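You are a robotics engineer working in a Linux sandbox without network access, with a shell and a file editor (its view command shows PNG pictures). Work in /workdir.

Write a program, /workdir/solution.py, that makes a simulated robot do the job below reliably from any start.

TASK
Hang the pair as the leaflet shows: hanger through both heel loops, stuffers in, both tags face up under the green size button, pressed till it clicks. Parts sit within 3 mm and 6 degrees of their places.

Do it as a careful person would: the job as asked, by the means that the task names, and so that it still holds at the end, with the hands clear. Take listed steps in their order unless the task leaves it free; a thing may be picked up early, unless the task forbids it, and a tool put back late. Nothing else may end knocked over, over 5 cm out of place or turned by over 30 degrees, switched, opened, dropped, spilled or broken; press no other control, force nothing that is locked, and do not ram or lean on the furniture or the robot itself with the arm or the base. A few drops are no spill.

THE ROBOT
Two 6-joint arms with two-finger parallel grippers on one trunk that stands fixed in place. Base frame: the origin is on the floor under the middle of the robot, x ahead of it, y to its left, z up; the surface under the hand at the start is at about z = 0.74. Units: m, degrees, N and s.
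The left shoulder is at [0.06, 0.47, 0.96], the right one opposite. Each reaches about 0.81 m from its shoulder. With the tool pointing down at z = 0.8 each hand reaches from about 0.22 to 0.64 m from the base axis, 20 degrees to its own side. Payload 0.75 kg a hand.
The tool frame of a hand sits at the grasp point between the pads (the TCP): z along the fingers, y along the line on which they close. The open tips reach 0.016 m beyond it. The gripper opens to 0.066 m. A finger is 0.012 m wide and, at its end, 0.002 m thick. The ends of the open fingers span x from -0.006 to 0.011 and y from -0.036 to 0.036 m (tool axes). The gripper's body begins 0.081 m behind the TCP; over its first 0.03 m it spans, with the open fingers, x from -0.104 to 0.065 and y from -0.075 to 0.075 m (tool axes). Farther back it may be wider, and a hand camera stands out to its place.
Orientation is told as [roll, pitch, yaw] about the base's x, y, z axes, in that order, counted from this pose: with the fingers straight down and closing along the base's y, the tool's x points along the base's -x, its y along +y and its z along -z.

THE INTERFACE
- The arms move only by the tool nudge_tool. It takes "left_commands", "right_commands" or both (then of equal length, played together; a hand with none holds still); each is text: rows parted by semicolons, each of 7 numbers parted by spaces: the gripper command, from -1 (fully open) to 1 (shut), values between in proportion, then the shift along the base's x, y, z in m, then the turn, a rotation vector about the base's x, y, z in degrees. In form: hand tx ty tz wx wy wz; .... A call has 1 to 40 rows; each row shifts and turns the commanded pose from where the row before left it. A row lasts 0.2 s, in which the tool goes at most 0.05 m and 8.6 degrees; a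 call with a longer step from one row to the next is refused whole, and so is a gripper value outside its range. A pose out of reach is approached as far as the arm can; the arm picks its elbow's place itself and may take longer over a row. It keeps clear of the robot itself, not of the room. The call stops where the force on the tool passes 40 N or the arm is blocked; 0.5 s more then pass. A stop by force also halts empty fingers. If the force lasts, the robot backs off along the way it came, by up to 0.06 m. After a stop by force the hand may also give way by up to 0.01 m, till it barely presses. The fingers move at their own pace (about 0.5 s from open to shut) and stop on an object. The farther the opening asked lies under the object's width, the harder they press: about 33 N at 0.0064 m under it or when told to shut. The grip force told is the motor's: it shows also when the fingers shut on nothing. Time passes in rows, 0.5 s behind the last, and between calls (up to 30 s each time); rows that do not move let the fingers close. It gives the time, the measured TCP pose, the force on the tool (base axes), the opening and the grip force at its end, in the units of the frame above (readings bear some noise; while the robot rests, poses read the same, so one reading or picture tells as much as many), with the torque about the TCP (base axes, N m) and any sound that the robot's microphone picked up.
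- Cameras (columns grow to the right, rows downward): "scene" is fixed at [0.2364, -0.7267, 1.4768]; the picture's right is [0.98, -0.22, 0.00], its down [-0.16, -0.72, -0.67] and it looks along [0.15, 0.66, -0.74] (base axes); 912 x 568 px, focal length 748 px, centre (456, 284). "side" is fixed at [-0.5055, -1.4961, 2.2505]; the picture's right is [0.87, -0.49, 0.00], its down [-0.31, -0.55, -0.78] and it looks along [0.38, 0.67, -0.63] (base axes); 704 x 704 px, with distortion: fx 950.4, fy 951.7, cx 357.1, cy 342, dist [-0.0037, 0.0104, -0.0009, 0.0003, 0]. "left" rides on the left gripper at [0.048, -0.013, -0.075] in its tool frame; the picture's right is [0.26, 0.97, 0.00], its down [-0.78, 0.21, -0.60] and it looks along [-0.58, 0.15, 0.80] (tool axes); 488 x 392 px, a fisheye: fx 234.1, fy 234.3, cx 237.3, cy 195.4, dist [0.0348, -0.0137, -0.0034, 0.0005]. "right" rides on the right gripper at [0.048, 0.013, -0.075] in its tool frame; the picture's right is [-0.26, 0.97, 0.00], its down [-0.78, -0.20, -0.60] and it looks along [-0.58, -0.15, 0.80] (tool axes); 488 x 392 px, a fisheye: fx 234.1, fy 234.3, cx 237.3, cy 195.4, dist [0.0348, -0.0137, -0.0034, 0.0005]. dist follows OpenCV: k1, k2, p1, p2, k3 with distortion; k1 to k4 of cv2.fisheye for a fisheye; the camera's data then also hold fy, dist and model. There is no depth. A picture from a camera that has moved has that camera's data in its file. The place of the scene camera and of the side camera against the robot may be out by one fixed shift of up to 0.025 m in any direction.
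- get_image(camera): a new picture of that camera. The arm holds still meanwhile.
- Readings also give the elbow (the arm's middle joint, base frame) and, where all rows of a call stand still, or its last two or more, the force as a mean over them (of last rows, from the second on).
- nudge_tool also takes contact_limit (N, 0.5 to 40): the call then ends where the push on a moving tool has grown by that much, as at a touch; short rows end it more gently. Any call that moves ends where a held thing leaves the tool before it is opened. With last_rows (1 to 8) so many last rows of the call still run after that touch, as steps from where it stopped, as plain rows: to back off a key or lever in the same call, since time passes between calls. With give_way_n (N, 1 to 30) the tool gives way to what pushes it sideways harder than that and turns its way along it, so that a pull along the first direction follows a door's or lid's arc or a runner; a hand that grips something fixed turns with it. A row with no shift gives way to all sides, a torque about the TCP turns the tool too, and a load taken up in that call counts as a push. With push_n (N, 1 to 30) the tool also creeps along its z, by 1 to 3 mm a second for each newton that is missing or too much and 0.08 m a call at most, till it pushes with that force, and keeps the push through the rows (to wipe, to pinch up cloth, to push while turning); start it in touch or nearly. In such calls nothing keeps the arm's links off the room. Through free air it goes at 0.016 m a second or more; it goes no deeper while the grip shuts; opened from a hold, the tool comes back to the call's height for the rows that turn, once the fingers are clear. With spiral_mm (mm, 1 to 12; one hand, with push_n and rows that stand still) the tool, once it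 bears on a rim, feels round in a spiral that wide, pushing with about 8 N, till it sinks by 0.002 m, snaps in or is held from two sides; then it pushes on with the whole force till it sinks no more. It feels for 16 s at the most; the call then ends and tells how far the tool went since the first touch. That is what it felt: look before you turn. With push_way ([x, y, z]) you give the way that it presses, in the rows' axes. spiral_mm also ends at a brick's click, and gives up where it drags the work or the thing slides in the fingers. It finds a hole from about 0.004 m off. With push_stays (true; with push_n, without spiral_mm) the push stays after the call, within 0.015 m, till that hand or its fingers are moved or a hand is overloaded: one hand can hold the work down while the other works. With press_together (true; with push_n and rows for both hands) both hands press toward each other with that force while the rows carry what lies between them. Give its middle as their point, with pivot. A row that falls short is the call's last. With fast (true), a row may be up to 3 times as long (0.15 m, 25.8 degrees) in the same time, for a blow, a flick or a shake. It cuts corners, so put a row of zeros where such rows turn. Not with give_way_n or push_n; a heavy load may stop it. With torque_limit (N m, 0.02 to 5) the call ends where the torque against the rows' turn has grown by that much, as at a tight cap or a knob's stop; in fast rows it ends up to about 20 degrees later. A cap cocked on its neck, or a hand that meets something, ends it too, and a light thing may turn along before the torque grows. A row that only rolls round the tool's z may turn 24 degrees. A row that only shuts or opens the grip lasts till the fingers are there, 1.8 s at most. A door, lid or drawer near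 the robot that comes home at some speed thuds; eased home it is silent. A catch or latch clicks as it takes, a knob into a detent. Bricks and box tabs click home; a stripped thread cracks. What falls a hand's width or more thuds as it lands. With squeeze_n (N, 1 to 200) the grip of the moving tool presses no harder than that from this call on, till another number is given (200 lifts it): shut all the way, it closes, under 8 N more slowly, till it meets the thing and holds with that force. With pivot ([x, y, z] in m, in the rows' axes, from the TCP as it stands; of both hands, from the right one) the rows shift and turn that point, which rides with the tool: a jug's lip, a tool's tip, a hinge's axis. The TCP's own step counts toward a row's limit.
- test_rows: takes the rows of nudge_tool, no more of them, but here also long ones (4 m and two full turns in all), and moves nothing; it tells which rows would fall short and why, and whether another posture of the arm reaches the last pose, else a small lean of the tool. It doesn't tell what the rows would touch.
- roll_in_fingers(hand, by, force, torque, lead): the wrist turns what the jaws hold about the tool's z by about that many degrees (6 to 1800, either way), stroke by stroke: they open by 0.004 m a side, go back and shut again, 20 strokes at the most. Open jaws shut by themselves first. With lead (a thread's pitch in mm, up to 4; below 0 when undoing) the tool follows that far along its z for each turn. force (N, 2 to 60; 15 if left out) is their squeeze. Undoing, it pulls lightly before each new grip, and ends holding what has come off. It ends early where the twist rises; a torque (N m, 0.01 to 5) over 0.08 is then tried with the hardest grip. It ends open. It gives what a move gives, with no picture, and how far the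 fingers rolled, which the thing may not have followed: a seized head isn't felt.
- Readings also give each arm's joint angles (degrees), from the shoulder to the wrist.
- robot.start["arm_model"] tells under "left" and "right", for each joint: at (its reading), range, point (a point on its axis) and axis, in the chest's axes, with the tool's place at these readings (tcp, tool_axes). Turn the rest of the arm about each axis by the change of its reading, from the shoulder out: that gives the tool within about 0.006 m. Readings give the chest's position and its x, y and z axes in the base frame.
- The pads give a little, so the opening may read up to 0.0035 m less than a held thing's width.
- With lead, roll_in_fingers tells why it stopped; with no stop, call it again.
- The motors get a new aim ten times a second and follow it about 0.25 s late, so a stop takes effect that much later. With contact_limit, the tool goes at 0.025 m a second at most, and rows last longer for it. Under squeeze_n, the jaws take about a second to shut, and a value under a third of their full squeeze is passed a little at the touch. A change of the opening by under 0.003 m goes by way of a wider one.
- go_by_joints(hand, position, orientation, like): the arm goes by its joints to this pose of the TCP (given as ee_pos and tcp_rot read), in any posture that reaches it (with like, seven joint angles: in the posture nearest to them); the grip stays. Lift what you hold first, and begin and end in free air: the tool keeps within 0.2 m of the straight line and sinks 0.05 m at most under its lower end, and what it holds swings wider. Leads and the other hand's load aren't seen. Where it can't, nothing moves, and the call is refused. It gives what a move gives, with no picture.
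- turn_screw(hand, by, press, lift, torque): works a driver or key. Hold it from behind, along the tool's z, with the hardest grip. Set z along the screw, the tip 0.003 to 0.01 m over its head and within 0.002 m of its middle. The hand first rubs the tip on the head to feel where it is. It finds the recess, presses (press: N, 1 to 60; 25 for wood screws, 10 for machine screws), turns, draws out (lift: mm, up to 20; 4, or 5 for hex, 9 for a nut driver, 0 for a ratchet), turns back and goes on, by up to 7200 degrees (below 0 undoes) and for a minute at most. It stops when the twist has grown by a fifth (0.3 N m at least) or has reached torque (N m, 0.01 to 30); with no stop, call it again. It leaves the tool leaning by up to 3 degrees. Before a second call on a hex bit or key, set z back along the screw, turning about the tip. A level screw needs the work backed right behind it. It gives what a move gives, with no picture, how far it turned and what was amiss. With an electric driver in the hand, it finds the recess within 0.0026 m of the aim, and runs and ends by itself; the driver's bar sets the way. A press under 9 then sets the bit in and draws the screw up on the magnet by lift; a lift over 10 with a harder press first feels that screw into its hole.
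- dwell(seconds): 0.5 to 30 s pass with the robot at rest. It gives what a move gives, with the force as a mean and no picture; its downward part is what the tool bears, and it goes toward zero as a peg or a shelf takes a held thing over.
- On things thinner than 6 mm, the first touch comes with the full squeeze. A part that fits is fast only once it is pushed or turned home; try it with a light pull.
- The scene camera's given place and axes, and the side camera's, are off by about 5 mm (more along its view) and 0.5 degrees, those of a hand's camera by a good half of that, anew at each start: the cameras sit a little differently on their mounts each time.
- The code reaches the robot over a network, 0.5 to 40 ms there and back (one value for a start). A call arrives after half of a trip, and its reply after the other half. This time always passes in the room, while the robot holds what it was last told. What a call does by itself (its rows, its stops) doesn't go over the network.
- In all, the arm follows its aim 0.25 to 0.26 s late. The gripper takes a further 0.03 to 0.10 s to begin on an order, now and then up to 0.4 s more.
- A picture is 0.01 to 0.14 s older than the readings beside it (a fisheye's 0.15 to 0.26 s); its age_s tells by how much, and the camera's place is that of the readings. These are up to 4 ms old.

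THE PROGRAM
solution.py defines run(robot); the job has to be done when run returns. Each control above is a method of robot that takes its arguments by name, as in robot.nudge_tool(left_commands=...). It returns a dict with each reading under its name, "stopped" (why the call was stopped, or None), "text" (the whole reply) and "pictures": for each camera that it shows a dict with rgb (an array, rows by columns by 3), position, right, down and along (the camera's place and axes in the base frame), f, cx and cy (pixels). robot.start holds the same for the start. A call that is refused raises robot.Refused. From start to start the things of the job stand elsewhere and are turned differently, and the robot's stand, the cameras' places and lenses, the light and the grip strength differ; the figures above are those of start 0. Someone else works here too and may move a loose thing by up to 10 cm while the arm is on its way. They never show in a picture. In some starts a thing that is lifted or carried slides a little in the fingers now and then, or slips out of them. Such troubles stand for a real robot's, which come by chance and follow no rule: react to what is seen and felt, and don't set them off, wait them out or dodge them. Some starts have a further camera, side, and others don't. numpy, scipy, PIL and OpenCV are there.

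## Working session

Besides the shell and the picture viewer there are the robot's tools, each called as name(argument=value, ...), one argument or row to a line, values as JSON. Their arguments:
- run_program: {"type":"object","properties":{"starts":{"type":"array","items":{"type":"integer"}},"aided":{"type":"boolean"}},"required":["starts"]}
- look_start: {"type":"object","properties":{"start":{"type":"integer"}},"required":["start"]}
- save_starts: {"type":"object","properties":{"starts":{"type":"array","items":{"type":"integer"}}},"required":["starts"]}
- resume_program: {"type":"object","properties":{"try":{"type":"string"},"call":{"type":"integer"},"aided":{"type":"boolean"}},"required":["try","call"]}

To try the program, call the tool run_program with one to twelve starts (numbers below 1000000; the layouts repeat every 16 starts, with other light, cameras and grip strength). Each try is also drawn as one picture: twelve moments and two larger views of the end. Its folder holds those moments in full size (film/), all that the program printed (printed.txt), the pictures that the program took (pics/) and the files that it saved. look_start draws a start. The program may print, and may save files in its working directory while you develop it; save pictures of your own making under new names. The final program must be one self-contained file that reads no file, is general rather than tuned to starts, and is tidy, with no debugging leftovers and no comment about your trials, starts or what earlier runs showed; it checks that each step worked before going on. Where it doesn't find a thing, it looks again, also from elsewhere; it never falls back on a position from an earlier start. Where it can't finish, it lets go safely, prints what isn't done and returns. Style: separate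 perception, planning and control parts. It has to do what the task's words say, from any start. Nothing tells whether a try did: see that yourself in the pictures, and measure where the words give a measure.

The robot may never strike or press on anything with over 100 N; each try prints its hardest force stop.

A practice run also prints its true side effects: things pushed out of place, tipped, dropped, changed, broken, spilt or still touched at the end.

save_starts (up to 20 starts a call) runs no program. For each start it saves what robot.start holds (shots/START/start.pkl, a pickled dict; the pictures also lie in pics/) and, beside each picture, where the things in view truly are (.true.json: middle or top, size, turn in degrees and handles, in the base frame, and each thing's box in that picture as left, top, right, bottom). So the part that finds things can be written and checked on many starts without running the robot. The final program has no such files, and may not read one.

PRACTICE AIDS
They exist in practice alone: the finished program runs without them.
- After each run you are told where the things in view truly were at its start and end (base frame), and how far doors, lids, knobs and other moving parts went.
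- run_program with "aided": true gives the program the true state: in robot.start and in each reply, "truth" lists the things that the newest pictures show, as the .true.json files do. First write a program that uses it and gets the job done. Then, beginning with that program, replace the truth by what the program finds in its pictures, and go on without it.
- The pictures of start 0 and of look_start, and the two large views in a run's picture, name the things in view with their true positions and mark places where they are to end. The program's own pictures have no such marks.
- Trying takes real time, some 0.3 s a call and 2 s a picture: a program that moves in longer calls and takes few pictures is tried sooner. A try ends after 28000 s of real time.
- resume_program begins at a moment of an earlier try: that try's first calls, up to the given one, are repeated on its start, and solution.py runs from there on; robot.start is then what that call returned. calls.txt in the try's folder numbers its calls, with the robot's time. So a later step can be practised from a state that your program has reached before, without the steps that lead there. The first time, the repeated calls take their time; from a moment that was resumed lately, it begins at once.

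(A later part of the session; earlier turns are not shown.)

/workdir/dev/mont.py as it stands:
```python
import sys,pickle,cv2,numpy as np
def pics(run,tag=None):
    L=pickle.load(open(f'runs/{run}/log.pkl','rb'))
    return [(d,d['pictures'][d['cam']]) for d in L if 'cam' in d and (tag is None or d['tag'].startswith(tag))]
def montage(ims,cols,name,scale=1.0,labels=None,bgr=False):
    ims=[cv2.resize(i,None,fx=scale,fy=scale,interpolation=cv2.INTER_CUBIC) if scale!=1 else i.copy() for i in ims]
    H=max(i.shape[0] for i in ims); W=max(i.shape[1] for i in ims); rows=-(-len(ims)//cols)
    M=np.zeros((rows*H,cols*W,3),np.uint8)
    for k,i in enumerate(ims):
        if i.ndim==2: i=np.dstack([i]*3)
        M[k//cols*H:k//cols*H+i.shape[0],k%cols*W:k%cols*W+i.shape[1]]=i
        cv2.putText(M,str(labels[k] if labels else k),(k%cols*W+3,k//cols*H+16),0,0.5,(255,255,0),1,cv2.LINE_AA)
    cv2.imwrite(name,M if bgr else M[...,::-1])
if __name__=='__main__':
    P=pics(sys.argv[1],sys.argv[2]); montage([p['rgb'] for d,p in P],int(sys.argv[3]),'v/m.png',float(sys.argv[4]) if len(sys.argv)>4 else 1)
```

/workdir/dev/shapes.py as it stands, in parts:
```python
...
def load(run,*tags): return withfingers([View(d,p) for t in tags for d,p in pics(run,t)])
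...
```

```bash
cd /workdir; ls dev; cat dev/tl.py; cat dev/lib.py; cat src/30_camera.py
```

```text
a1.py
a10.py
a2.py
a3.py
a4.py
a5.py
a6.py
a7.py
a8.py
a9.py
aerr.py
ba.py
build.py
debug.py
e1.py
e2.py
e3.py
e4.py
e5.py
e6.py
e7.py
e8.py
e9.py
exlib.py
fall.py
fing.py
fjig.py
frest.py
fshoe.py
fshoe2.py
leaf.py
lib.py
mont.py
old30.py
plot.py
shapes.py
t1.py
t10.py
t2.py
t3.py
t4.py
t5.py
t6.py
t7.py
t8.py
t9.py
tl.py
import sys,time,pickle,json,glob; sys.path.insert(0,'/workdir/dev')
import lib
S=lib.load('98'); globals().update({k:v for k,v in S.__dict__.items() if not k.startswith('__')})
from mont import pics,montage
np.set_printoptions(suppress=True,linewidth=200,precision=2)
def shot(n): return pickle.load(open(f'/workdir/shots/{n}/start.pkl','rb'))
def truth(n):
    T={}
    for f in glob.glob(f'/workdir/shots/{n}/pics/*.true.json'):
        for t in json.load(open(f))['things']: T[t['name'],tuple(t['centre'])]=t
    return list(T.values())
CEN={'light blue trainer':82.3,'studded hanger':-25.7,'kraft tag':-19.9,'barcode tag':-19.9}
NAME={'left shoe':'light blue trainer','right shoe':'light blue trainer','hanger':'studded hanger','kraft tag':'kraft tag','barcode tag':'barcode tag','stuffer':'pulp stuffer','rest':'tag rest','green button':'green size button','yellow button':'yellow size button','red button':'red size button'}
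def tpose(t): return flat(*t['centre'][:2],t['foot_top_z'][0],(t['yaw']+90)*DEG)@flat(-CEN.get(t['name'],0)*MM,0)
def draw(scene,cam,pic,things=None,scale=1.5,crop=None):
    im=cv2.resize(pic.rgb,None,fx=scale,fy=scale,interpolation=cv2.INTER_CUBIC)
    for t in things or scene.things:
        if not t.found: continue
        v=scene.view(cam,pic,[t]); P=inverse(scene.cameras[cam].pose)@t.pose
        try: o=v.outline(t.kind.mesh,P)
        except Exception as e: print('draw',t.name,e); continue
        if not len(o): continue
        o.scan(4); r,wt=o.matches(P,1.3)
        for p,w in zip((o.pixels+.5)*scale-.5,wt): cv2.circle(im,(int(p[0]*16),int(p[1]*16)),16,(255,255,0) if w>0.3 else (255,0,0),-1,cv2.LINE_AA,4)
    return im
def loadscene(n):
    sc=pickle.load(open(f'/tmp/scene{n}.pkl','rb')) if isinstance(n,int) else n
    K={k.name:k for k in [v for v in S.__dict__.values() if isinstance(v,Kind)]+OTHER_BUTTONS}
    for t in sc.things: t.kind=K[t.kind.name]
    return sc
import sys,glob,os
ROOT='/workdir'
def load(upto='99'):
    g={'__name__':'sol'}
    import types; m=types.ModuleType('sol'); sys.modules['sol']=m
    for f in sorted(glob.glob(ROOT+'/src/*.py')):
        if os.path.basename(f)[:2]<=upto: exec(compile(open(f).read(),f,'exec'),m.__dict__)
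    return m
# ======================================================================================
# Perception: pictures and the edges of models in them
# ======================================================================================

def shade_features(rgb):
    """Log brightness (weighted down, as shading changes it) and two log colour ratios."""
    logs = np.log(np.asarray(rgb, np.float32) + 14)
    return logs @ np.float32([[0.13, 0.71, -0.41], [0.19, -0.71, -0.41], [0.07, 0.0, 0.82]])


PALETTE_FEATURES = shade_features(list(PALETTE.values()))


class Picture:
    """An image with its lens model; points are given in the camera's frame."""

    def __init__(self, data):
        self.rgb = np.ascontiguousarray(data["rgb"])
        self.smooth = cv2.GaussianBlur(self.rgb.astype(np.float32), (0, 0), 0.6)
        self.features = shade_features(self.smooth)
        self.coarse_features = cv2.pyrDown(self.features)
        self.height, self.width = self.rgb.shape[:2]
        self.focal = np.array([data["f"], data.get("fy", data["f"])])
        self.centre = np.array([data["cx"], data["cy"]])
        self.fisheye = data.get("model") == "fisheye"
        self.dist = np.array(data.get("dist", np.zeros(5)), float)
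        axes = np.array([data["right"], data["down"], data["along"]], float).T
        self.told_pose = frame(data["position"], orthonormal(axes))

    def _bend(self, angle):
        k, square = self.dist, angle * angle
        return 1 + square * (k[0] + square * (k[1] + square * (k[2] + square * k[3])))

    def _distort(self, plane):
        (x, y), k = plane.T, self.dist
        square = x * x + y * y
        gain = 1 + square * (k[0] + square * (k[1] + square * k[4]))
        return np.c_[x * gain + 2 * k[2] * x * y + k[3] * (square + 2 * x * x),
                     y * gain + k[2] * (square + 2 * y * y) + 2 * k[3] * x * y]

    def project(self, points):
        if self.fisheye:
            radius = np.hypot(points[:, 0], points[:, 1]) + 1e-12
            angle = np.minimum(np.arctan2(radius, points[:, 2]), 1.5)
            plane = points[:, :2] * (angle * self._bend(angle) / radius)[:, None]
        else:
            plane = points[:, :2] / np.maximum(points[:, 2:], 1e-3)
            plane = self._distort(np.clip(plane, -1.5, 1.5))
        return plane * self.focal + self.centre

    def rays(self, pixels):
        bent = (np.asarray(pixels, float) - self.centre) / self.focal
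        if self.fisheye:
            radius = np.hypot(bent[:, 0], bent[:, 1]) + 1e-12
            angle = radius
            for _ in range(4):
                angle = radius / self._bend(angle)
            return np.c_[bent * (np.sin(angle) / radius)[:, None], np.cos(angle)]
        plane = bent
        for _ in range(3):
            plane = plane + bent - self._distort(plane)
        return unit(np.c_[plane, np.ones(len(plane))])

    def shows(self, pixels, margin=4):
        inside = np.all((pixels > margin) & (pixels < (self.width - margin, self.height - margin)), 1)
        if self.fisheye:
            inside &= np.linalg.norm(pixels - self.centre, axis=1) < 1.03 * self.focal[0] - margin
        return inside

    def colours(self, pixels):
        """Colours at a 2-D array of pixel places."""
        return cv2.remap(self.smooth, np.float32(pixels), None, cv2.INTER_LINEAR,
                         borderMode=cv2.BORDER_REPLICATE)


def cast(rays, bodies, ground):
    """Depth and material that rays from the camera meet.  Bodies are (mesh, pose) in the
    camera's frame, ground is the pose of the table's plane."""
    slope = rays @ ground[:3, 2]
    depth = np.where(slope < -0.05, (ground[:3, 3] @ ground[:3, 2]) / np.minimum(slope, -0.05), 9.0)
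    material = np.where(depth < 9.0, MATERIAL["table"], MATERIAL["unknown"])
    for mesh, pose in bodies:
        centre = apply(pose, mesh.centre)
        near = np.flatnonzero(centre @ centre - np.maximum(rays @ centre, 0) ** 2 < mesh.radius ** 2)
        eye = inverse(pose)[:3, 3]
        heights = mesh.normals @ eye - mesh.offsets
        front = np.flatnonzero(heights > 1e-7)
        if not len(near) or not len(front):
            continue
        corners = (mesh.vertices - eye)[mesh.faces[front]]
        walls = np.float32(unit(np.cross(np.roll(corners, -1, axis=1), corners)).transpose(1, 2, 0))
        for chunk in np.array_split(near, 1 + len(near) * len(front) // 60000):
            local = np.float32(rays[chunk] @ pose[:3, :3])
            inside = np.minimum(np.minimum(local @ walls[0], local @ walls[1]), local @ walls[2])
            ray, face = np.divmod(np.flatnonzero(inside > -1e-7), len(front))
            face = front[face]
            reach = heights[face] / np.maximum(-np.sum(local[ray] * mesh.normals[face], 1), 1e-9)
            order = np.argsort(-reach)
            ray, face, reach = chunk[ray[order]], face[order], reach[order]
            closer = reach < depth[ray]
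            depth[ray[closer]] = reach[closer]
            material[ray[closer]] = mesh.materials[face[closer]]
    return depth, material


class Outline:
    """Points along the edges of one body that should show as a change of material."""

    def __init__(self, picture, body, bodies, ground, spacing=2.0, most=260):
        mesh, pose = body
        front = mesh.normals @ inverse(pose)[:3, 3] > mesh.offsets
        one, other = front[mesh.edge_faces.T]
        edges = mesh.edges[(one != other) | (mesh.marked & one)]
        ends = apply(pose, mesh.vertices)[edges]
        lengths = np.linalg.norm(np.diff(unit(ends), axis=1)[:, 0], axis=1) * picture.focal[0]
        run = np.cumsum(lengths)
        marks = np.arange(0.3, run[-1], max(spacing, run[-1] / (4 * most)))
        index = np.searchsorted(run, marks)
        share = (1 - (run[index] - marks) / lengths[index])[:, None]
        points = ends[index, 0] * (1 - share) + ends[index, 1] * share
        pixels = picture.project(points)
        keep = np.flatnonzero(picture.shows(pixels))
        along = unit(ends[index, 1] - ends[index, 0])
        normals = unit(picture.project(points + 1e-4 * along) - pixels) @ [[0, 1], [-1, 0]]
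        depth, _ = cast(unit(points[keep]), bodies, ground)
        keep = keep[depth > np.linalg.norm(points[keep], axis=1) - 0.7 * MM]
        sides = np.vstack([pixels[keep] - 1.3 * normals[keep], pixels[keep] + 1.3 * normals[keep]])
        pairs = cast(picture.rays(sides), bodies, ground)[1].reshape(2, -1).T
        useful = np.flatnonzero((pairs[:, 0] != pairs[:, 1]) & np.all(pairs != MATERIAL["unknown"], 1))
        if len(useful) > most:
            useful = useful[np.linspace(0, len(useful) - 1, most).astype(int)]
        keep = keep[useful]
        self.picture, self.pairs = picture, pairs[useful]
        self.points = apply(inverse(pose), points[keep])
        self.pixels, self.normals = pixels[keep], normals[keep]
        self.offsets = self.strengths = None

    def __len__(self):
        return len(self.points)

    def scan(self, reach):
        """Finds, across each edge, how well every place matches the expected contrast."""
        steps = np.arange(-reach - 2, reach + 3)
        lines = self.pixels[:, None] + steps[:, None] * self.normals[:, None]
        along = 0.8 * (self.normals @ [[0, 1], [-1, 0]])[:, None]
        colours = (self.picture.colours(lines - along) + self.picture.colours(lines + along)) / 2
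        features = shade_features(colours)
        change = features[:, 2:] - features[:, :-2]
        expected = PALETTE_FEATURES[self.pairs[:, 1]] - PALETTE_FEATURES[self.pairs[:, 0]]
        size = np.linalg.norm(expected, axis=1)[:, None]
        match = np.maximum(np.sum(change * unit(expected)[:, None], axis=2), 0)
        agreement = match / (np.linalg.norm(change, axis=2) + 1e-6)
        quality = (agreement ** 2 * np.tanh(match / (0.03 + 0.25 * size)))[:, 1:-1]
        slope = np.linalg.norm(colours[:, 2:] - colours[:, :-2], axis=2)
        before, peak, after = slope[:, :-2], slope[:, 1:-1], slope[:, 2:]
        crest = (peak >= before) & (peak > after)
        self.offsets = steps[2:-2] + np.where(
            crest, 0.5 * (after - before) / np.maximum(2 * peak - before - after, 1e-6), 0)
        self.strengths = quality * crest
        return self

    def moved(self, pose):
        """How far each point has gone across its edge with the body at this pose."""
        return np.sum((self.picture.project(apply(pose, self.points)) - self.pixels) * self.normals, 1)

    def matches(self, pose, width):
        """Misfit in pixels of each point to its likeliest edge, and the weight of that."""
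        gaps = self.offsets - self.moved(pose)[:, None]
        weights = self.strengths * np.exp(-0.5 * (gaps / width) ** 2)
        best = np.argmax(weights, axis=1)[:, None]
        return np.take_along_axis(gaps, best, 1)[:, 0], np.take_along_axis(weights, best, 1)[:, 0]

    def gradient(self, pose):
        """Pixels across each edge for a twist of the body in its own frame."""
        points = apply(pose, self.points)
        base = self.picture.project(points)
        across = np.array([np.sum((self.picture.project(points + 1e-5 * axis) - base) * self.normals, 1)
                           for axis in pose[:3, :3].T]).T / 1e-5
        return np.c_[across, np.cross(self.points, across)]

    def shift_scores(self, reach, coarse=1):
        """Mean edge match of the outline for every shift up to reach steps of coarse pixels."""
        features = self.picture.coarse_features if coarse > 1 else self.picture.features
        size = (2 * reach + 1, 2 * reach + 1)
        total = np.zeros(size, np.float32)
        chosen = np.linspace(0, len(self) - 1, min(len(self), 110)).astype(int)
        for pixel, normal, pair in zip(self.pixels[chosen] / coarse, self.normals[chosen], self.pairs[chosen]):
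            a, b = (cv2.getRectSubPix(features, size, tuple(map(float, pixel + s * normal)))
                    for s in (-1.3, 1.3))
            expected = PALETTE_FEATURES[pair[1]] - PALETTE_FEATURES[pair[0]]
            contrast = math.sqrt(expected @ expected)
            change = b - a
            match = np.maximum(change.reshape(-1, 3) @ (expected / contrast), 0).reshape(size)
            agreement = match * match / (np.einsum("ijk,ijk->ij", change, change) + 1e-9)
            total += agreement * np.tanh(match / (0.04 + 0.3 * contrast))
        return total / len(chosen)


@dataclass
class View:
    """A picture and what is expected in it, in the camera's frame."""
    picture: Picture
    ground: np.ndarray
    bodies: list

    def outline(self, mesh, pose):
        return Outline(self.picture, (mesh, pose), self.bodies + [(mesh, pose)], self.ground)


class EdgeFit:
    """The pose of a mesh that best matches a picture, given the covariance `spread` of a guess.

    `information` and `pull` are the picture's evidence on the twist from the guess, `score` is
    the mean match of the `count` visible edge points, `surprise` the twist's squared distance."""

    FEWEST = 14

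    def __init__(self, view, mesh, guess, spread, roughness):
        self.view, self.mesh, self.guess, self.spread = view, mesh, guess, spread
        self.twist, self.score, self.surprise = np.zeros(6), 0.0, 0.0
        self.information, self.pull = np.zeros((6, 6)), np.zeros(6)
        self.pixel = np.linalg.norm(apply(guess, mesh.centre)) / view.picture.focal[0]
        self.slack = roughness / self.pixel
        self.outline = view.outline(mesh, guess)
        self.width = 1.0

    @property
    def pose(self):
        return self.guess @ frame(self.twist[:3], rot(self.twist[3:]))

    @property
    def count(self):
        return len(self.outline)

    @property
    def merit(self):
        """The score, less what few points may score by chance."""
        return self.score - 0.6 / math.sqrt(self.count + 1)

    def _blur(self, spread):
        """How far, in pixels, the edges may be off with that covariance."""
        gradient = self.outline.gradient(self.guess)
        return math.sqrt(np.mean(np.sum((gradient @ spread) * gradient, axis=1)))

    def search(self):
        """Slides the outline over the picture to where it matches best."""
        if self.count < self.FEWEST:
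            return self
        self.width = self._blur(self.spread)
        if self.width < 1.5:
            return self
        middle = self.outline.points.mean(axis=0)
        pixels = self.view.picture.project(apply(self.guess, middle + 1e-5 * np.eye(4, 3, -1)))
        slope = (pixels[1:] - pixels[0]).T / 1e-5 @ lever(middle)[:3]
        scatter = slope @ self.spread @ slope.T + np.eye(2)
        gain = self.spread @ slope.T @ np.linalg.inv(scatter)
        self.width = self._blur(self.spread - gain @ slope @ self.spread)
        reach = 3 * math.sqrt(np.linalg.eigvalsh(scatter)[1])
        coarse = 2 if reach > 14 and self.mesh.radius / self.pixel > 28 else 1
        reach = int(min(reach / coarse + 1, 45))
        scores = cv2.GaussianBlur(self.outline.shift_scores(reach, coarse), (0, 0),
                                  float(np.clip(0.4 * self.width / coarse, 0.5, 2.0)))
        shifts = coarse * (np.argwhere(np.ones_like(scores))[:, ::-1] - reach)
        merit = scores.ravel() * np.exp(-0.02 * np.sum((shifts @ np.linalg.inv(scatter)) * shifts, axis=1))
        self.twist, self.score = gain @ shifts[np.argmax(merit)], merit.max()
        return self

    def refine(self):
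        """Draws the edges onto those of the picture, with an ever narrower window."""
        narrowest = max(1.0, self.slack)
        width = float(np.clip(1.3 * self.width, 1.6 * narrowest, 8.0))
        while self.count >= self.FEWEST:
            if np.abs(self.outline.moved(self.pose)).mean() > 1.5:
                self.outline = self.view.outline(self.mesh, self.pose)
                if self.count < self.FEWEST:
                    break
            self.outline.scan(int(2 * width + 3))
            for _ in range(2):
                self._step(width)
            if width == narrowest:
                self.score = self.outline.matches(self.pose, width)[1].mean()
                self.surprise = self.twist @ np.linalg.solve(self.spread, self.twist)
                return self
            width = max(narrowest, width / 1.5)
        self.score = 0.0
        return self

    def _step(self, width):
        """One Gauss-Newton step.  Each kind of edge may be biased, as blur and glare shift it."""
        gaps, weights = self.outline.matches(self.pose, width)
        gradient = self.outline.gradient(self.pose)
        low, high = self.outline.pairs.T
        kinds = np.minimum(low, high) * len(MATERIAL) + np.maximum(low, high)
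        biases = (kinds[:, None] == np.unique(kinds)) * np.sign(high - low)[:, None]
        columns = np.c_[gradient, biases * math.hypot(0.25, 0.5 * self.slack)]
        weighted = columns.T * (weights / (0.8 * width) ** 2)
        normal, pull = weighted @ columns, weighted @ (gaps + gradient @ self.twist)
        hidden = normal[:6, 6:] @ np.linalg.inv(normal[6:, 6:] + np.eye(len(pull) - 6))
        self.information = normal[:6, :6] - hidden @ normal[6:, :6]
        self.pull = pull[:6] - hidden @ pull[6:]
        self.twist = self.spread @ np.linalg.solve(np.eye(6) + self.information @ self.spread, self.pull)
```

```bash
cd /workdir; grep -n "" runs/016_start8/log.txt | grep -vE "File |~~~|\^\^\^" | cut -c1-220 | sed -n '/EXC/q;p' | tail -42
```

```text
40:  59.8   pic 11 call 30 left 0.2s *han:0.60/260/10 res:0.45/260/2 kra:0.65/260/0 jig:-0.24/5/0! bar:0.57/169/0
41:  59.8      in hand [-0.37  0.02 -0.3 ] [-0.23 -0.22  1.55] gap 5.3
42:  61.7     mv l n3 25.0mm err [-0.6  0.6 -0.9] [0.1 0.  0.1] dq [ 0.   -5.03 -0.7  -0.57  5.72  0.64] qe [ 0.01  0.1   0.16  0.2  -0.2  -0.28] trim [ 0.03 -0.02 -0.07  0.09] F [1.7, 0.7, -6.1]
43:  61.7   pic 12 call 32 left 0.2s *han:0.60/260/0 res:0.58/234/1 kra:0.69/249/0 jig:0.59/22/1 bar:0.62/172/1
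44:  61.7      in hand [-0.42  0.06 -0.29] [-0.18 -0.19  1.65] gap 5.3
45:  72.1     mv l n41 430.2mm err [-0.2  0.7 -0.3] [-0.  -0.   0.2] dq [-9.   9.  -9.   2.5  9.  -9. ] qe [ 0.01 -0.2   0.43  0.01 -0.23 -0.24] trim [ 0.06 -0.15  0.02  0.05] F [0.6, -2.4, -1.4]
46:  72.1   pic 13 call 35 left 0.2s *han:0.74/260/0 jig:0.48/208/3 rig:0.49/142/3 stu:0.45/23/1
47:  72.1      in hand [-0.39  0.09 -0.35] [-0.3  -0.29  1.68] gap 5.3
48:  74.3     mv l n4 20.3mm err [-1.1  1.7 -1.4] [ 0.2 -0.1 -0. ] dq [-0.04  2.01  0.1   0.61 -1.73 -0.09] qe [-0.1  -0.37  0.97  0.18 -0.48 -0.17] trim [ 0.11 -0.23  0.18 -0.23] F [-8.1, 19.2, -4.0]
49:  75.4     mv l n1 1.8mm err [ 0.9 -0.5 -2. ] [-0.3 -0.1  0.1] dq [-0.1   0.    0.    0.37 -0.5  -0.2 ] qe [ 0.07  0.09  0.22 -0.01 -0.57 -0.05] trim [ 0.11 -0.23  0.18 -0.23] F [8.8, -21.7, 0.8]
50:  76.6     mv l n1 3.1mm err [-1.1 -0.3 -4. ] [-0.1  0.   0.1] dq [ 0.13 -0.32  0.   -0.53  0.41  0.42] qe [-0.1   0.1   0.61 -0.02 -0.8  -0.28] trim [ 0.06 -0.23  0.17 -0.23] F [3.3, -9.1, -0.9]
51:  77.7     mv l n1 4.1mm err [ 0.5 -0.5 -0.4] [-0.3 -0.1  0. ] dq [ 0.1  -0.4   0.    0.04  0.21  0.29] qe [ 0.04 -0.06  0.2  -0.02 -0.42 -0.03] trim [ 0.09 -0.23  0.18 -0.23] F [7.6, -21.2, 1.4]
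52:  78.8     mv l n1 0.8mm err [0.4 0.8 0.1] [0.  0.  0.1] dq [-0.12  0.    0.    0.22  0.2  -0.12] qe [ 0.07 -0.1   0.18 -0.   -0.04  0.  ] trim [ 0.09 -0.23  0.18 -0.23] F [5.1, -9.8, -0.1]
53:  80.0     mv l n1 0.8mm err [-0.1 -0.5  0.1] [-0.2  0.1  0.2] dq [-0.05  0.    0.   -0.04 -0.14  0.03] qe [ 0.03  0.03 -0.08 -0.17 -0.04 -0.09] trim [ 0.09 -0.23  0.18 -0.23] F [6.9, -17.7, 0.2]
54:  80.0   pic 14 call 42 left 0.2s *han:0.73/260/1 jig:0.45/215/2 rig:0.46/129/3 stu:0.38/16/0
55:  80.0      in hand [-0.38  0.11 -0.3 ] [-0.32 -0.09  1.74] gap 5.3
56:  81.4     mv l n1 1.3mm err [-0.5  0.3 -4.3] [0.5 0.  0. ] dq [-0.07  0.    0.    0.05 -0.34  0.11] qe [-0.09  0.55 -0.22  0.17  0.12 -0.15] trim [ 0.09 -0.23  0.18 -0.23] F [10.6, -27.2, 0.1]
57:  82.5     mv l n1 5.1mm err [-0.9 -0.   1.6] [ 0.1  0.1 -0.1] dq [ 0.11  1.21 -3.33 -0.34  3.33  0.18] qe [-0.07 -0.1  -0.14 -0.06  0.33  0.09] trim [ 0.1  -0.19  0.22 -0.22] F [-8.6, 21.8, -3.7]
58:  83.6     mv l n1 1.9mm err [-0.7 -0.1 -0.2] [ 0.1  0.  -0. ] dq [ 0.07  0.17  0.    0.01 -0.22 -0.08] qe [-0.07  0.01  0.02 -0.    0.03 -0.04] trim [ 0.1  -0.19  0.21 -0.22] F [7.8, -21.7, 0.1]
59:  83.6   pic 15 call 46 left 0.2s *han:0.73/260/1 jig:0.43/213/6 rig:0.51/136/2 stu:0.40/14/2
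60:  83.6      in hand [-0.37  0.12 -0.27] [-0.44  0.02  1.84] gap 5.3
61:  83.6    steered [-0.01  0.97 -0.09] [-0.39 -0.26 -0.1 ]
62:  85.0     mv l n1 8.0mm err [ 0.6 -0.8  2.6] [-0.2 -0.  -0.2] dq [-0.01  0.81  0.   -0.06 -0.69 -0.09] qe [ 0.04 -0.08 -0.34 -0.06  0.21  0.28] trim [ 0.11 -0.19  0.25 -0.22] F [6.7, -14.4, 0.0]
63:  86.2     mv l n1 2.7mm err [ 0.4 -1.1  2. ] [-0.3 -0.2 -0.1] dq [-0.04  0.26  0.    0.04  0.1  -0.28] qe [-0.03 -0.17 -0.06  0.06 -0.15  0.09] trim [ 0.13 -0.19  0.33 -0.22] F [7.3, -17.0, 2.0]
64:  87.3     mv l n1 2.3mm err [-0.5  0.1 -2.5] [-0.  -0.  -0.1] dq [ 0.03  0.2   0.   -0.07  0.21 -0.09] qe [-0.04  0.03  0.42  0.01 -0.5   0.04] trim [ 0.13 -0.19  0.31 -0.22] F [11.4, -27.1, 0.4]
65:  88.4     mv l n1 2.4mm err [-0.3 -0.2 -1.9] [-0.1  0.1 -0.1] dq [ 0.04 -0.24  0.    0.    0.1  -0.04] qe [-0.01  0.09  0.19 -0.08 -0.33  0.08] trim [ 0.09 -0.19  0.3  -0.22] F [-5.3, 12.6, -2.1]
66:  89.7     mv l n1 1.9mm err [-0.3  0.1 -3.8] [-0.1 -0.   0.1] dq [ 0.01 -0.19  0.    0.08  0.15 -0.08] qe [-0.02  0.13  0.49 -0.01 -0.69 -0.18] trim [ 0.03 -0.19  0.28 -0.22] F [0.7, -2.7, -5.1]
67:  90.8     mv l n1 3.7mm err [-0.2 -0.1 -3.8] [0.  0.1 0.1] dq [ 0.02 -0.37  0.    0.02  0.21  0.18] qe [ 0.    0.33  0.11 -0.06 -0.37 -0.16] trim [-0.12 -0.19  0.24 -0.22] F [12.6, -28.9, 0.5]
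68:  90.8   pic 16 call 53 left 0.2s *han:0.67/260/2 jig:0.41/234/2 rig:0.36/104/3 stu:-0.42/1/0!
69:  90.8      in hand [-0.27  0.23 -0.35] [-0.85  0.82  4.54] gap 5.3
70:  92.1     mv l n1 5.4mm err [-0.3  0.2 -1.7] [ 0.  -0.1 -0.2] dq [ 0.16  1.59 -4.05 -0.7   3.65 -2.17] qe [-0.06 -0.04  0.42  0.14 -0.44  0.1 ] trim [-0.11 -0.32  0.26 -0.26] F [-5.4, 13.1, -6.1]
71:  93.3     mv l n1 1.7mm err [-0.1 -0.  -1.2] [0.1 0.  0.1] dq [ 0.06 -0.17  0.   -0.16  0.03 -0.1 ] qe [-0.02  0.17 -0.1   0.03  0.03 -0.12] trim [-0.19 -0.32  0.23 -0.26] F [5.1, -13.1, -1.9]
72:  93.3   pic 17 call 56 left 0.2s *han:0.69/260/2 jig:0.45/251/0 rig:0.42/104/2 stu:-0.19/9/0!
73:  93.3      in hand [-0.37  0.39  0.44] [-1.15 -2.99  6.57] gap 5.3
74:  94.6     mv l n1 2.8mm err [-0.7  0.1 -3. ] [ 0.3  0.1 -0.2] dq [-1.54  0.    0.    4.01 -0.17 -4.62] qe [-0.08  0.38 -0.15  0.06  0.08  0.09] trim [-0.19 -0.32  0.23 -0.26] F [12.6, -32.2, -0.7]
75:  95.8     mv l n1 3.5mm err [-0.5  0.5 -3. ] [0.2 0.3 0.1] dq [ 0.17 -0.36  0.   -0.35  0.05  0.1 ] qe [ 0.04  0.25  0.08 -0.2  -0.07 -0.05] trim [-0.3  -0.32  0.2  -0.26] F [2.4, -7.8, -4.4]
76:  96.9     mv l n1 3.1mm err [-0.6  0.3 -2.7] [0.2 0.3 0.2] dq [-0.04 -0.29  0.    0.21 -0.01  0.04] qe [ 0.02  0.33 -0.13 -0.21  0.12 -0.14] trim [-0.45 -0.32  0.16 -0.26] F [4.0, -11.0, -3.7]
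77:  98.0     mv l n1 2.8mm err [-0.4  0.7 -2. ] [-0.   0.2  0.3] dq [-0.02 -0.26  0.    0.2   0.    0.15] qe [ 0.04 -0.04  0.46 -0.15 -0.37 -0.27] trim [-0.43 -0.32  0.16 -0.26] F [3.2, -7.9, -4.9]
78:  99.2    TEXT stopped in row 3 (left hand): the force on the tool passed its limit at 40 N (the readings are from after the stop); the commanded pose is now the measured one ['stops so far: 1, the hardest at 40 N', '
79:  99.2     mv l n1 2.1mm err [-0.3  0.6 -1.7] [-0.1  0.   0.2] dq [-0.04 -0.19  0.    0.17 -0.07  0.25] qe [ 0.02 -0.17  0.65 -0.04 -0.57 -0.25] trim [-0.43 -0.32  0.16 -0.26] F [5.1, -14.4, 3.1]
80:  99.2    steered [-0.24  0.49 -1.62] [0.02 0.08 0.24]
81:  99.2 SETBACK the left arm was stopped: stopped in row 3 (left hand): the force on the tool passed its limit at 40 N (the readings are from after the stop); the commanded pose is now the measured one
```

View /workdir/runs/016_start1/film.png

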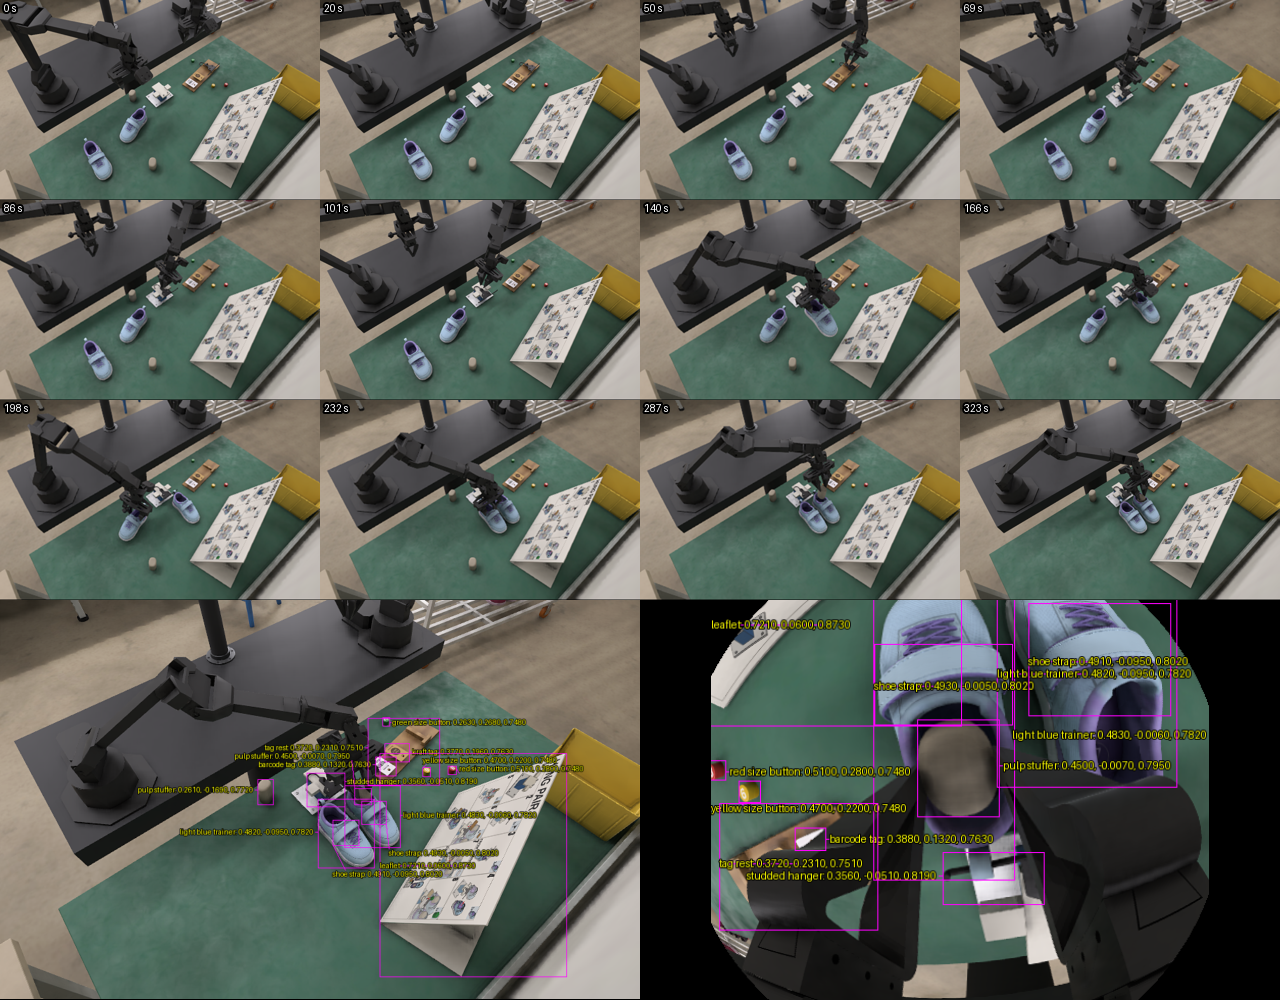

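```bash
cd /workdir; cat > dev/b1.py <<'E'
import sys,pickle,glob,numpy as np
np.set_printoptions(suppress=True,linewidth=200,precision=1)
for run,ids in (('016_start8',[14,17]),('016_start0',[14,82]),('016_start1',[15,64]),('015_start8',[14])):
    for i in ids:
        try: d=pickle.load(open(f'/workdir/runs/{run}/st/{i:03d}.pkl','rb'))
        except Exception as e: continue
        print(run,i,d['camera'],[np.degrees(f['readings']) for f in d['after']['frames'] if 'readings' in f])
E
python dev/b1.py; awk '$1>=63 && $1<=185' runs/016_start0/log.txt | grep -v " mv " | cut -c1-200; cat src/10_arm.py | sed -n 1,89p
```

```text
016_start8 14 left [array([-67.2,  48.9,  54.4,   5.7,  73.1, 112.1]), array([ 79.9, -25. , 122. ,  -0.1,  82.8,  -0.1])]
016_start8 17 left [array([-66.9,  51.5,  51.1,   4.7,  75.9, 110. ]), array([ 79.9, -25. , 122. ,  -0.1,  82.9,  -0.1])]
016_start0 14 scene [array([-71.6,  42.3,  67.2,  25.8,  63. , -70.3]), array([ 80. , -25.1, 121.8,   0.2,  83.1,   0. ])]
016_start0 82 right [array([-79.9, -25.2, 122.1,   0. ,  82.7,  -0. ]), array([  56.4,   44.6,   55.5,   -7.4,   74.1, -122.3])]
016_start1 15 left [array([ -57.6,   46.9,   61.5,   -7.5,   59.5, -145.5]), array([ 80.1, -25. , 121.7,  -0.2,  83.1,   0.1])]
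016_start1 64 right [array([-80.3, -25. , 121.9,   0. ,  83.1,  -0.3]), array([  55.4,   51. ,   54. ,  -15.8,   64.5, -116.7])]
  63.2   pic 13 call 30 left 0.2s jig:0.62/260/0 res:0.59/27/0 rig:0.50/113/2 lef:0.46/92/0 stu:0.66/92/0 bar:0.53/15/0 *han:0.79/260/2
  63.2 PLACED hanger 0.9 mm 0.6 0.4 deg [-0.22 -0.59 -0.21]
  63.2   pic 14 call 31 scene 0.3s lef:0.58/260/2 jig:0.70/260/1 rig:0.55/260/1 han:0.73/202/1 stu:0.45/74/0 stu:0.55/72/0 yel:0.40/15/0 red:0.38/22/0
  63.2 CARRY right shoe right aside tip [64.  0. 48.] lean 35c roll -5 cost 4.6 from [475.   4. 740.] 91 to [ 435. -215.  740.] -20 call 31
 110.5   discover rest ['right'] True [293. 185. 740.] -7 tilt 0
 110.5   discover right shoe ['right'] True [452. -45. 740.] 90 tilt 0
 110.5   pic 15 call 35 right 2.5s res:-0.16/13/0!! bar:0.53/100/1 kra:0.63/132/1 *rig:-0.03/120/8!!
 110.5 SETBACK the rest has moved
 115.1   pic 16 call 37 scene 0.3s lef:0.59/260/1 res:-0.42/1/0! rig:0.56/260/1 jig:0.68/156/0 han:0.63/89/0 stu:0.50/74/0 stu:0.69/72/0 gre:0.30/28/0
 115.1 CARRY right shoe right aside tip [64.  0. 48.] lean 25b roll 0 cost 2.3 from [453. -45. 740.] 91 to [ 400. -215.  740.] -40 call 37
 142.3   discover rest ['right'] True [301. 249. 740.] -7 tilt 0
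 142.3   discover barcode tag ['right'] False [308. 147. 762.] -8 tilt 0
 142.3   pic 17 call 40 right 1.9s res:0.02/144/0!! han:0.45/56/1 jig:0.60/46/1 lef:0.40/53/0 bar:-0.04/160/0!! stu:0.47/71/1 kra:0.47/153/1 stu:0.15/29/0! *rig:0.56/260/1
 142.3 SETBACK the rest has moved
 146.4   pic 18 call 42 scene 0.3s lef:0.60/260/1 rig:0.54/260/1 jig:0.71/206/0 han:0.68/138/0 stu:0.48/74/0 stu:0.66/72/0 gre:0.15/20/1!
 146.4 CARRY right shoe right aside tip [64.  0. 48.] lean 25b roll 0 cost 2.2 from [452. -45. 740.] 91 to [ 400. -215.  740.] -40 call 42
 175.2   pic 19 call 44 right 0.2s res:0.22/99/1! han:0.42/57/0 jig:0.57/45/0 lef:0.36/50/0 stu:0.46/72/1 kra:0.67/119/0 stu:0.11/27/0! *rig:0.60/260/1
 178.1   pic 20 call 46 right 0.2s res:0.19/73/0! han:0.33/19/0 jig:0.61/47/1 stu:0.35/51/0 stu:-0.18/10/0! *rig:0.54/260/2
 180.8   discover rest ['right'] False [301. 249. 740.] -7 tilt 0
 180.8   discover stuffer ['right'] False [ 253. -250.  740.] 151 tilt 0
 180.8   pic 21 call 49 right 1.5s res:0.13/69/1!! han:0.30/17/0 jig:0.58/48/0 stu:0.39/53/0 stu:-0.17/11/0!! *rig:0.57/260/1
 180.8    steered [1.07 0.77 0.85] [-0.1  -0.45 -0.1 ]
 180.8 SETBACK the rest has moved
 184.5   pic 22 call 51 scene 0.2s lef:0.60/260/1 rig:0.58/218/2 jig:0.70/181/0 han:0.67/112/0 stu:0.65/72/0 gre:0.18/28/1!
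 184.5 CARRY right shoe right aside tip [64.  0. 48.] lean 25b roll 0 cost 2.2 from [451. -45. 740.] 90 to [ 400. -215.  740.] -40 call 51
# ======================================================================================
# Models: the arms
# ======================================================================================

SHOULDER = np.array([0.06, 0.47, 0.96])
UPPER_ARM = np.array([0.06, 0.0, 0.3])
FOREARM = 0.3
LONGEST_SPAN = 0.6045
HAND_LENGTH = 0.1997
FULL_GAP = 0.066
FINGERTIP = np.array([3.6, 0.0, 15.0]) * MM
TOOL_DOWN = np.diag([-1.0, 1.0, -1.0])

# Joint ranges that the plans keep to.  The elbow's lower end keeps the arm short of full stretch.
JOINT_LOW = np.array([-135, -100, 30, -110, 12, -171]) * DEG
JOINT_HIGH = np.array([135, 66, 170, 110, 122, 171]) * DEG


class Linkage:
    """Kinematics of one arm: waist, shoulder, elbow, forearm roll, wrist bend, wrist roll."""

    def __init__(self, hand):
        self.side = 1 if hand == "left" else -1
        self.shoulder = SHOULDER * (1, self.side, 1)

    def chain(self, joints):
        """The elbow, the wrist, the joint axes and the tool's pose."""
        waist = rot_z(joints[0])
        upper = waist @ rot_y(joints[1])
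        fore = upper @ rot_y(joints[2]) @ rot_z(joints[3])
        tool = fore @ rot_y(joints[4]) @ rot_z(joints[5])
        elbow = self.shoulder + upper @ UPPER_ARM
        wrist = elbow + FOREARM * fore[:, 2]
        axes = np.array([UP, waist[:, 1], waist[:, 1], fore[:, 2], fore[:, 1], tool[:, 2]])
        return elbow, wrist, axes, frame(wrist + HAND_LENGTH * tool[:, 2], tool)

    def forward(self, joints):
        return self.chain(joints)[3]

    def jacobian(self, joints):
        elbow, wrist, axes, tool = self.chain(joints)
        arms = tool[:3, 3] - np.array([self.shoulder, self.shoulder, elbow, wrist, wrist, wrist])
        return np.c_[np.cross(axes, arms), axes].T

    def weight_torques(self, joints):
        """About the torques that the arm's own weight puts on its joints."""
        elbow, wrist, axes, tool = self.chain(joints)
        pivots = np.array([self.shoulder, self.shoulder, elbow, wrist, wrist, wrist])
        links = [(7.8, (self.shoulder + elbow) / 2, 2), (7.4, (elbow + wrist) / 2, 3), (9.8, wrist + 0.07 * tool[:3, 2], 6)]
        return sum(np.sum(np.cross(centre - pivots, -weight * UP) * axes, axis=1) * (np.arange(6) < borne_by)
                   for weight, centre, borne_by in links)

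    def solve(self, poses):
        """Joint angles for one tool pose or an array of them; stretched toward it if out of reach."""
        wrist = poses[..., :3, 3] - HAND_LENGTH * poses[..., :3, 2] - self.shoulder
        upper, crank = np.linalg.norm(UPPER_ARM), math.atan2(UPPER_ARM[0], UPPER_ARM[2])
        span = np.clip(np.linalg.norm(wrist, axis=-1), 0.02, LONGEST_SPAN)
        waist = np.arctan2(wrist[..., 1], wrist[..., 0])
        elbow = np.arccos((span ** 2 - upper ** 2 - FOREARM ** 2) / (2 * upper * FOREARM)) + crank
        shoulder = (np.arctan2(np.hypot(wrist[..., 0], wrist[..., 1]), wrist[..., 2]) - crank
                    - np.arccos((span ** 2 + upper ** 2 - FOREARM ** 2) / (2 * upper * span)))
        cw, sw = np.cos(waist)[..., None], np.sin(waist)[..., None]
        cf, sf = np.cos(shoulder + elbow)[..., None], np.sin(shoulder + elbow)[..., None]
        out = cw * poses[..., 0, :3] + sw * poses[..., 1, :3]
        y = cw * poses[..., 1, :3] - sw * poses[..., 0, :3]
        x, z = cf * out - sf * poses[..., 2, :3], sf * out + cf * poses[..., 2, :3]
        return np.stack([waist, shoulder, elbow, np.arctan2(y[..., 2], x[..., 2]),
                         np.arccos(np.clip(z[..., 2], -1, 1)), np.arctan2(z[..., 1], -z[..., 0])], -1)


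def joint_room(joints):
    """The least angle by which the joints lie inside their ranges."""
    return np.minimum(joints - JOINT_LOW, JOINT_HIGH - joints).min(axis=-1)


def read_pose(reply, hand):
    turn = Rotation.from_euler("xyz", reply[hand + "_tcp_rot"], degrees=True).as_matrix()
    return frame(reply[hand + "_ee_pos"], turn @ TOOL_DOWN)


def camera_mount(hand):
    """Nominal pose of a hand's camera in the tool frame."""
    side = 1 if hand == "left" else -1
    axes = np.array([[0.2559 * side, -0.7756, -0.5771],
                     [0.9667, 0.2053 * side, 0.1527 * side],
                     [0.0, -0.5970, 0.8023]])
    return frame((0.048, -0.0125 * side, -0.075), orthonormal(axes))
```

```bash
cd /workdir; grep -l go_by_joints dev/*.py; for f in dev/e[5-9].py; do echo "== $f"; head -c 900 $f; done; ls runs; cat dev/build.py
```

```text
dev/debug.py
dev/e6.py
dev/e8.py
== dev/e5.py
def run(robot):
    e=Ex(robot)
    try:
        e.jmove('right',np.array([0.33,-0.3,1.0]),rpy2R([0,0,0]))
        e.jmove('left',np.array([0.36,0.08,0.95]),rpy2R([0,-45,0]))
        for g in (-1,-0.5,0,0.4,0.75,1):
            e.move('left',e.cmd['left'][0],grip=g,still=4); e.pic('left','gap')
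        e.jmove('right',np.array([0.36,-0.15,0.95]),rpy2R([0,-45,0]))
        for g in (-1,-0.5,0,0.4,0.75,1):
            e.move('right',e.cmd['right'][0],grip=g,still=4); e.pic('right','gap')
        e.grip['right']=-1; e.grip['left']=-0.3
        e.jmove('right',np.array([0.33,-0.3,1.0]),rpy2R([0,0,0]))
        p=np.array([0.33,0.08,0.95])
        e.jmove('left',p,rpy2R([0,0,0]))
        b=e.view('right',p+[0,0,0.03],0.17,[0.1,1,-0.15],off=(0,-0.3),zmin=0.85)
        e.jmove('right',b[1],b[2],still=1)
        for yaw in (0,45,90,-45,-90,-135,-180):
            if ik('left',p,rpy2R([0,0,yaw])) i== dev/e6.py
import pickle
def run(robot):
    L=[]; h='left'; K=Linkage(h)
    rep=robot.go_by_joints(hand=h,position=[0.36,0.25,0.90],orientation=[5,10,-20])
    print(rep['text'][:200])
    def go(tag,rows):
        rep=robot.nudge_tool(left_commands='; '.join('-1 '+' '.join('%.6f'%v for v in r) for r in rows))
        L.append((tag,np.array(rows),{k:v for k,v in rep.items() if k.startswith('left') or k=='clock'}))
    Z=[0]*6
    go('0',[Z])
    for tag,st in (('rz',[0,0,0,0,0,.15]),('ty',[0,.0003,0,0,0,0]),('rx',[0,0,0,.15,0,0])):
        st=np.array(st); go(tag+'p',[st*8]*2)
        for k in range(14): go(tag,[st])
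        for k in range(14): go(tag+'-',[-st])
    rng=np.random.default_rng(0); c=K.solve(frame([0.36,0.25,0.90],Rotation.from_euler('xyz',[5,10,-20],degrees=True).as_matrix()@TOOL_DOWN)); 
    for k in range(40):
        n=c+rng.normal(0,1,6)*DEG*np.array([.5,1.2,.8,.7,.7,.7])*(rng.== dev/e7.py

def run(robot):
    robot=_Proxy(robot); job=Job(robot); rng=np.random.default_rng(0)
    job.survey()
    for h,p,R in (('left',(.36,.25,.88),rot_x(.1)),('right',(.55,-.08,.9),rot_z(.3)@rot_x(.15)@rot_y(-.5)),('right',(.3,-.3,.9),rot_z(2.)@rot_y(.1))):
        arm=job.arms[h]; job.give_way_to(arm); P=frame(p,R@TOOL_DOWN); arm.travel(raised(P,.03)); _log('POSE',arm.readings/DEG)
        for k in range(9):
            if k==0 or k==5: Q=raised(P,-.002*k)
            else: Q=twisted(Q,rng.normal(0,1,6)*sigmas(.8,.4))
            c=_ST['call']; arm.reach(Q,tolerance=.8*MM); _log('reach',k,'calls',_ST['call']-c,'%.2f'%(arm.distance_to(Q)/MM))
        p0=arm.tool.pose; arm._send([arm.command]*10); _log('creep',twist_between(p0,arm.tool.pose)[:3]/MM)
== dev/e8.py


def run(robot):
    import pickle
    raw=robot; robot=_Proxy(robot); job=Job(robot); rng=np.random.default_rng(0)
    job.survey(); out=[]
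    arm=job.arms['right']; job.give_way_to(arm); P=frame((.45,-.1,.9),rot_z(.3)@rot_x(.15)@rot_y(-.3)@TOOL_DOWN); arm.travel(P)
    base=arm.command.copy(); L=arm.tool.linkage
    def gbj(c):
        T=L.forward(c); e=Rotation.from_matrix(T[:3,:3]@TOOL_DOWN).as_euler('xyz',degrees=True)
        r=raw.go_by_joints(hand='right',position=[float(x) for x in T[:3,3]],orientation=[float(x) for x in e],like=[float(x) for x in np.insert(c,2,0)/DEG]); arm.command=c; arm._take_in(r); return r
    for mode in 'ABCD':
        x=np.zeros(6); gbj(base)
        for k in range(40):
            x=0.6*x+rng.normal(0,1,6)*np.array([.3,1.0,.5,.4,.4,.4])*DEG; c=base+x
            if mode=='A': r=gbj(c)
            else:
                W=np.array([0,1,0,0,0,0])*DEG*np.== dev/e9.py


def run(robot):
    import pickle
    raw=robot; robot=_Proxy(robot); job=Job(robot); rng=np.random.default_rng(int(raw.start['left_ee_pos'][0]*1e4))
    job.survey(); out=[]
    for h in HANDS:
        arm=job.arms[h]; job.give_way_to(arm); side=arm.tool.linkage.side; n=0
        while n<9:
            P=frame((rng.uniform(.27,.56),side*rng.uniform(-.08,.42),rng.uniform(.9,.93)),rot_z(rng.uniform(-3,3))@rot_x(rng.normal(0,.12))@rot_y(rng.uniform(-.8,.5))@TOOL_DOWN)
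            if joint_room(arm.tool.readings_for(P))<4*DEG or apply(P,HAND_POINTS)[:,2].min()<.89: continue
            try: arm.travel(P)
            except Setback as e: continue
            n+=1; base=arm.command.copy()
            for k in range(6):
                if k%2==0: w=rng.choice([-1,1],6)
                else: w=-w
                c0=arm.command; c=base+w*np.array([1,2.2,1.2,1.2,1.2,1.2])*DEG; q0=arm.readings.c002_start5
003_start0
004_start0
005_start0
006_start1
006_start4
006_start6
007_start0
008_start1
008_start8
009_start1
010_start1
010_start8
011_start1
011_start8
012_start1
013_start1
014_start1
014_start8
015_start1
015_start8
016_start0
016_start1
016_start8
import glob,sys
s=''.join(open(f).read() for f in sorted(glob.glob('/workdir/src/*.py')))
if 'final' not in sys.argv: s+=open('/workdir/dev/debug.py').read()
open('/workdir/solution.py','w').write(s); compile(s,'solution.py','exec'); print(len(s.split('\n')),'lines')
```

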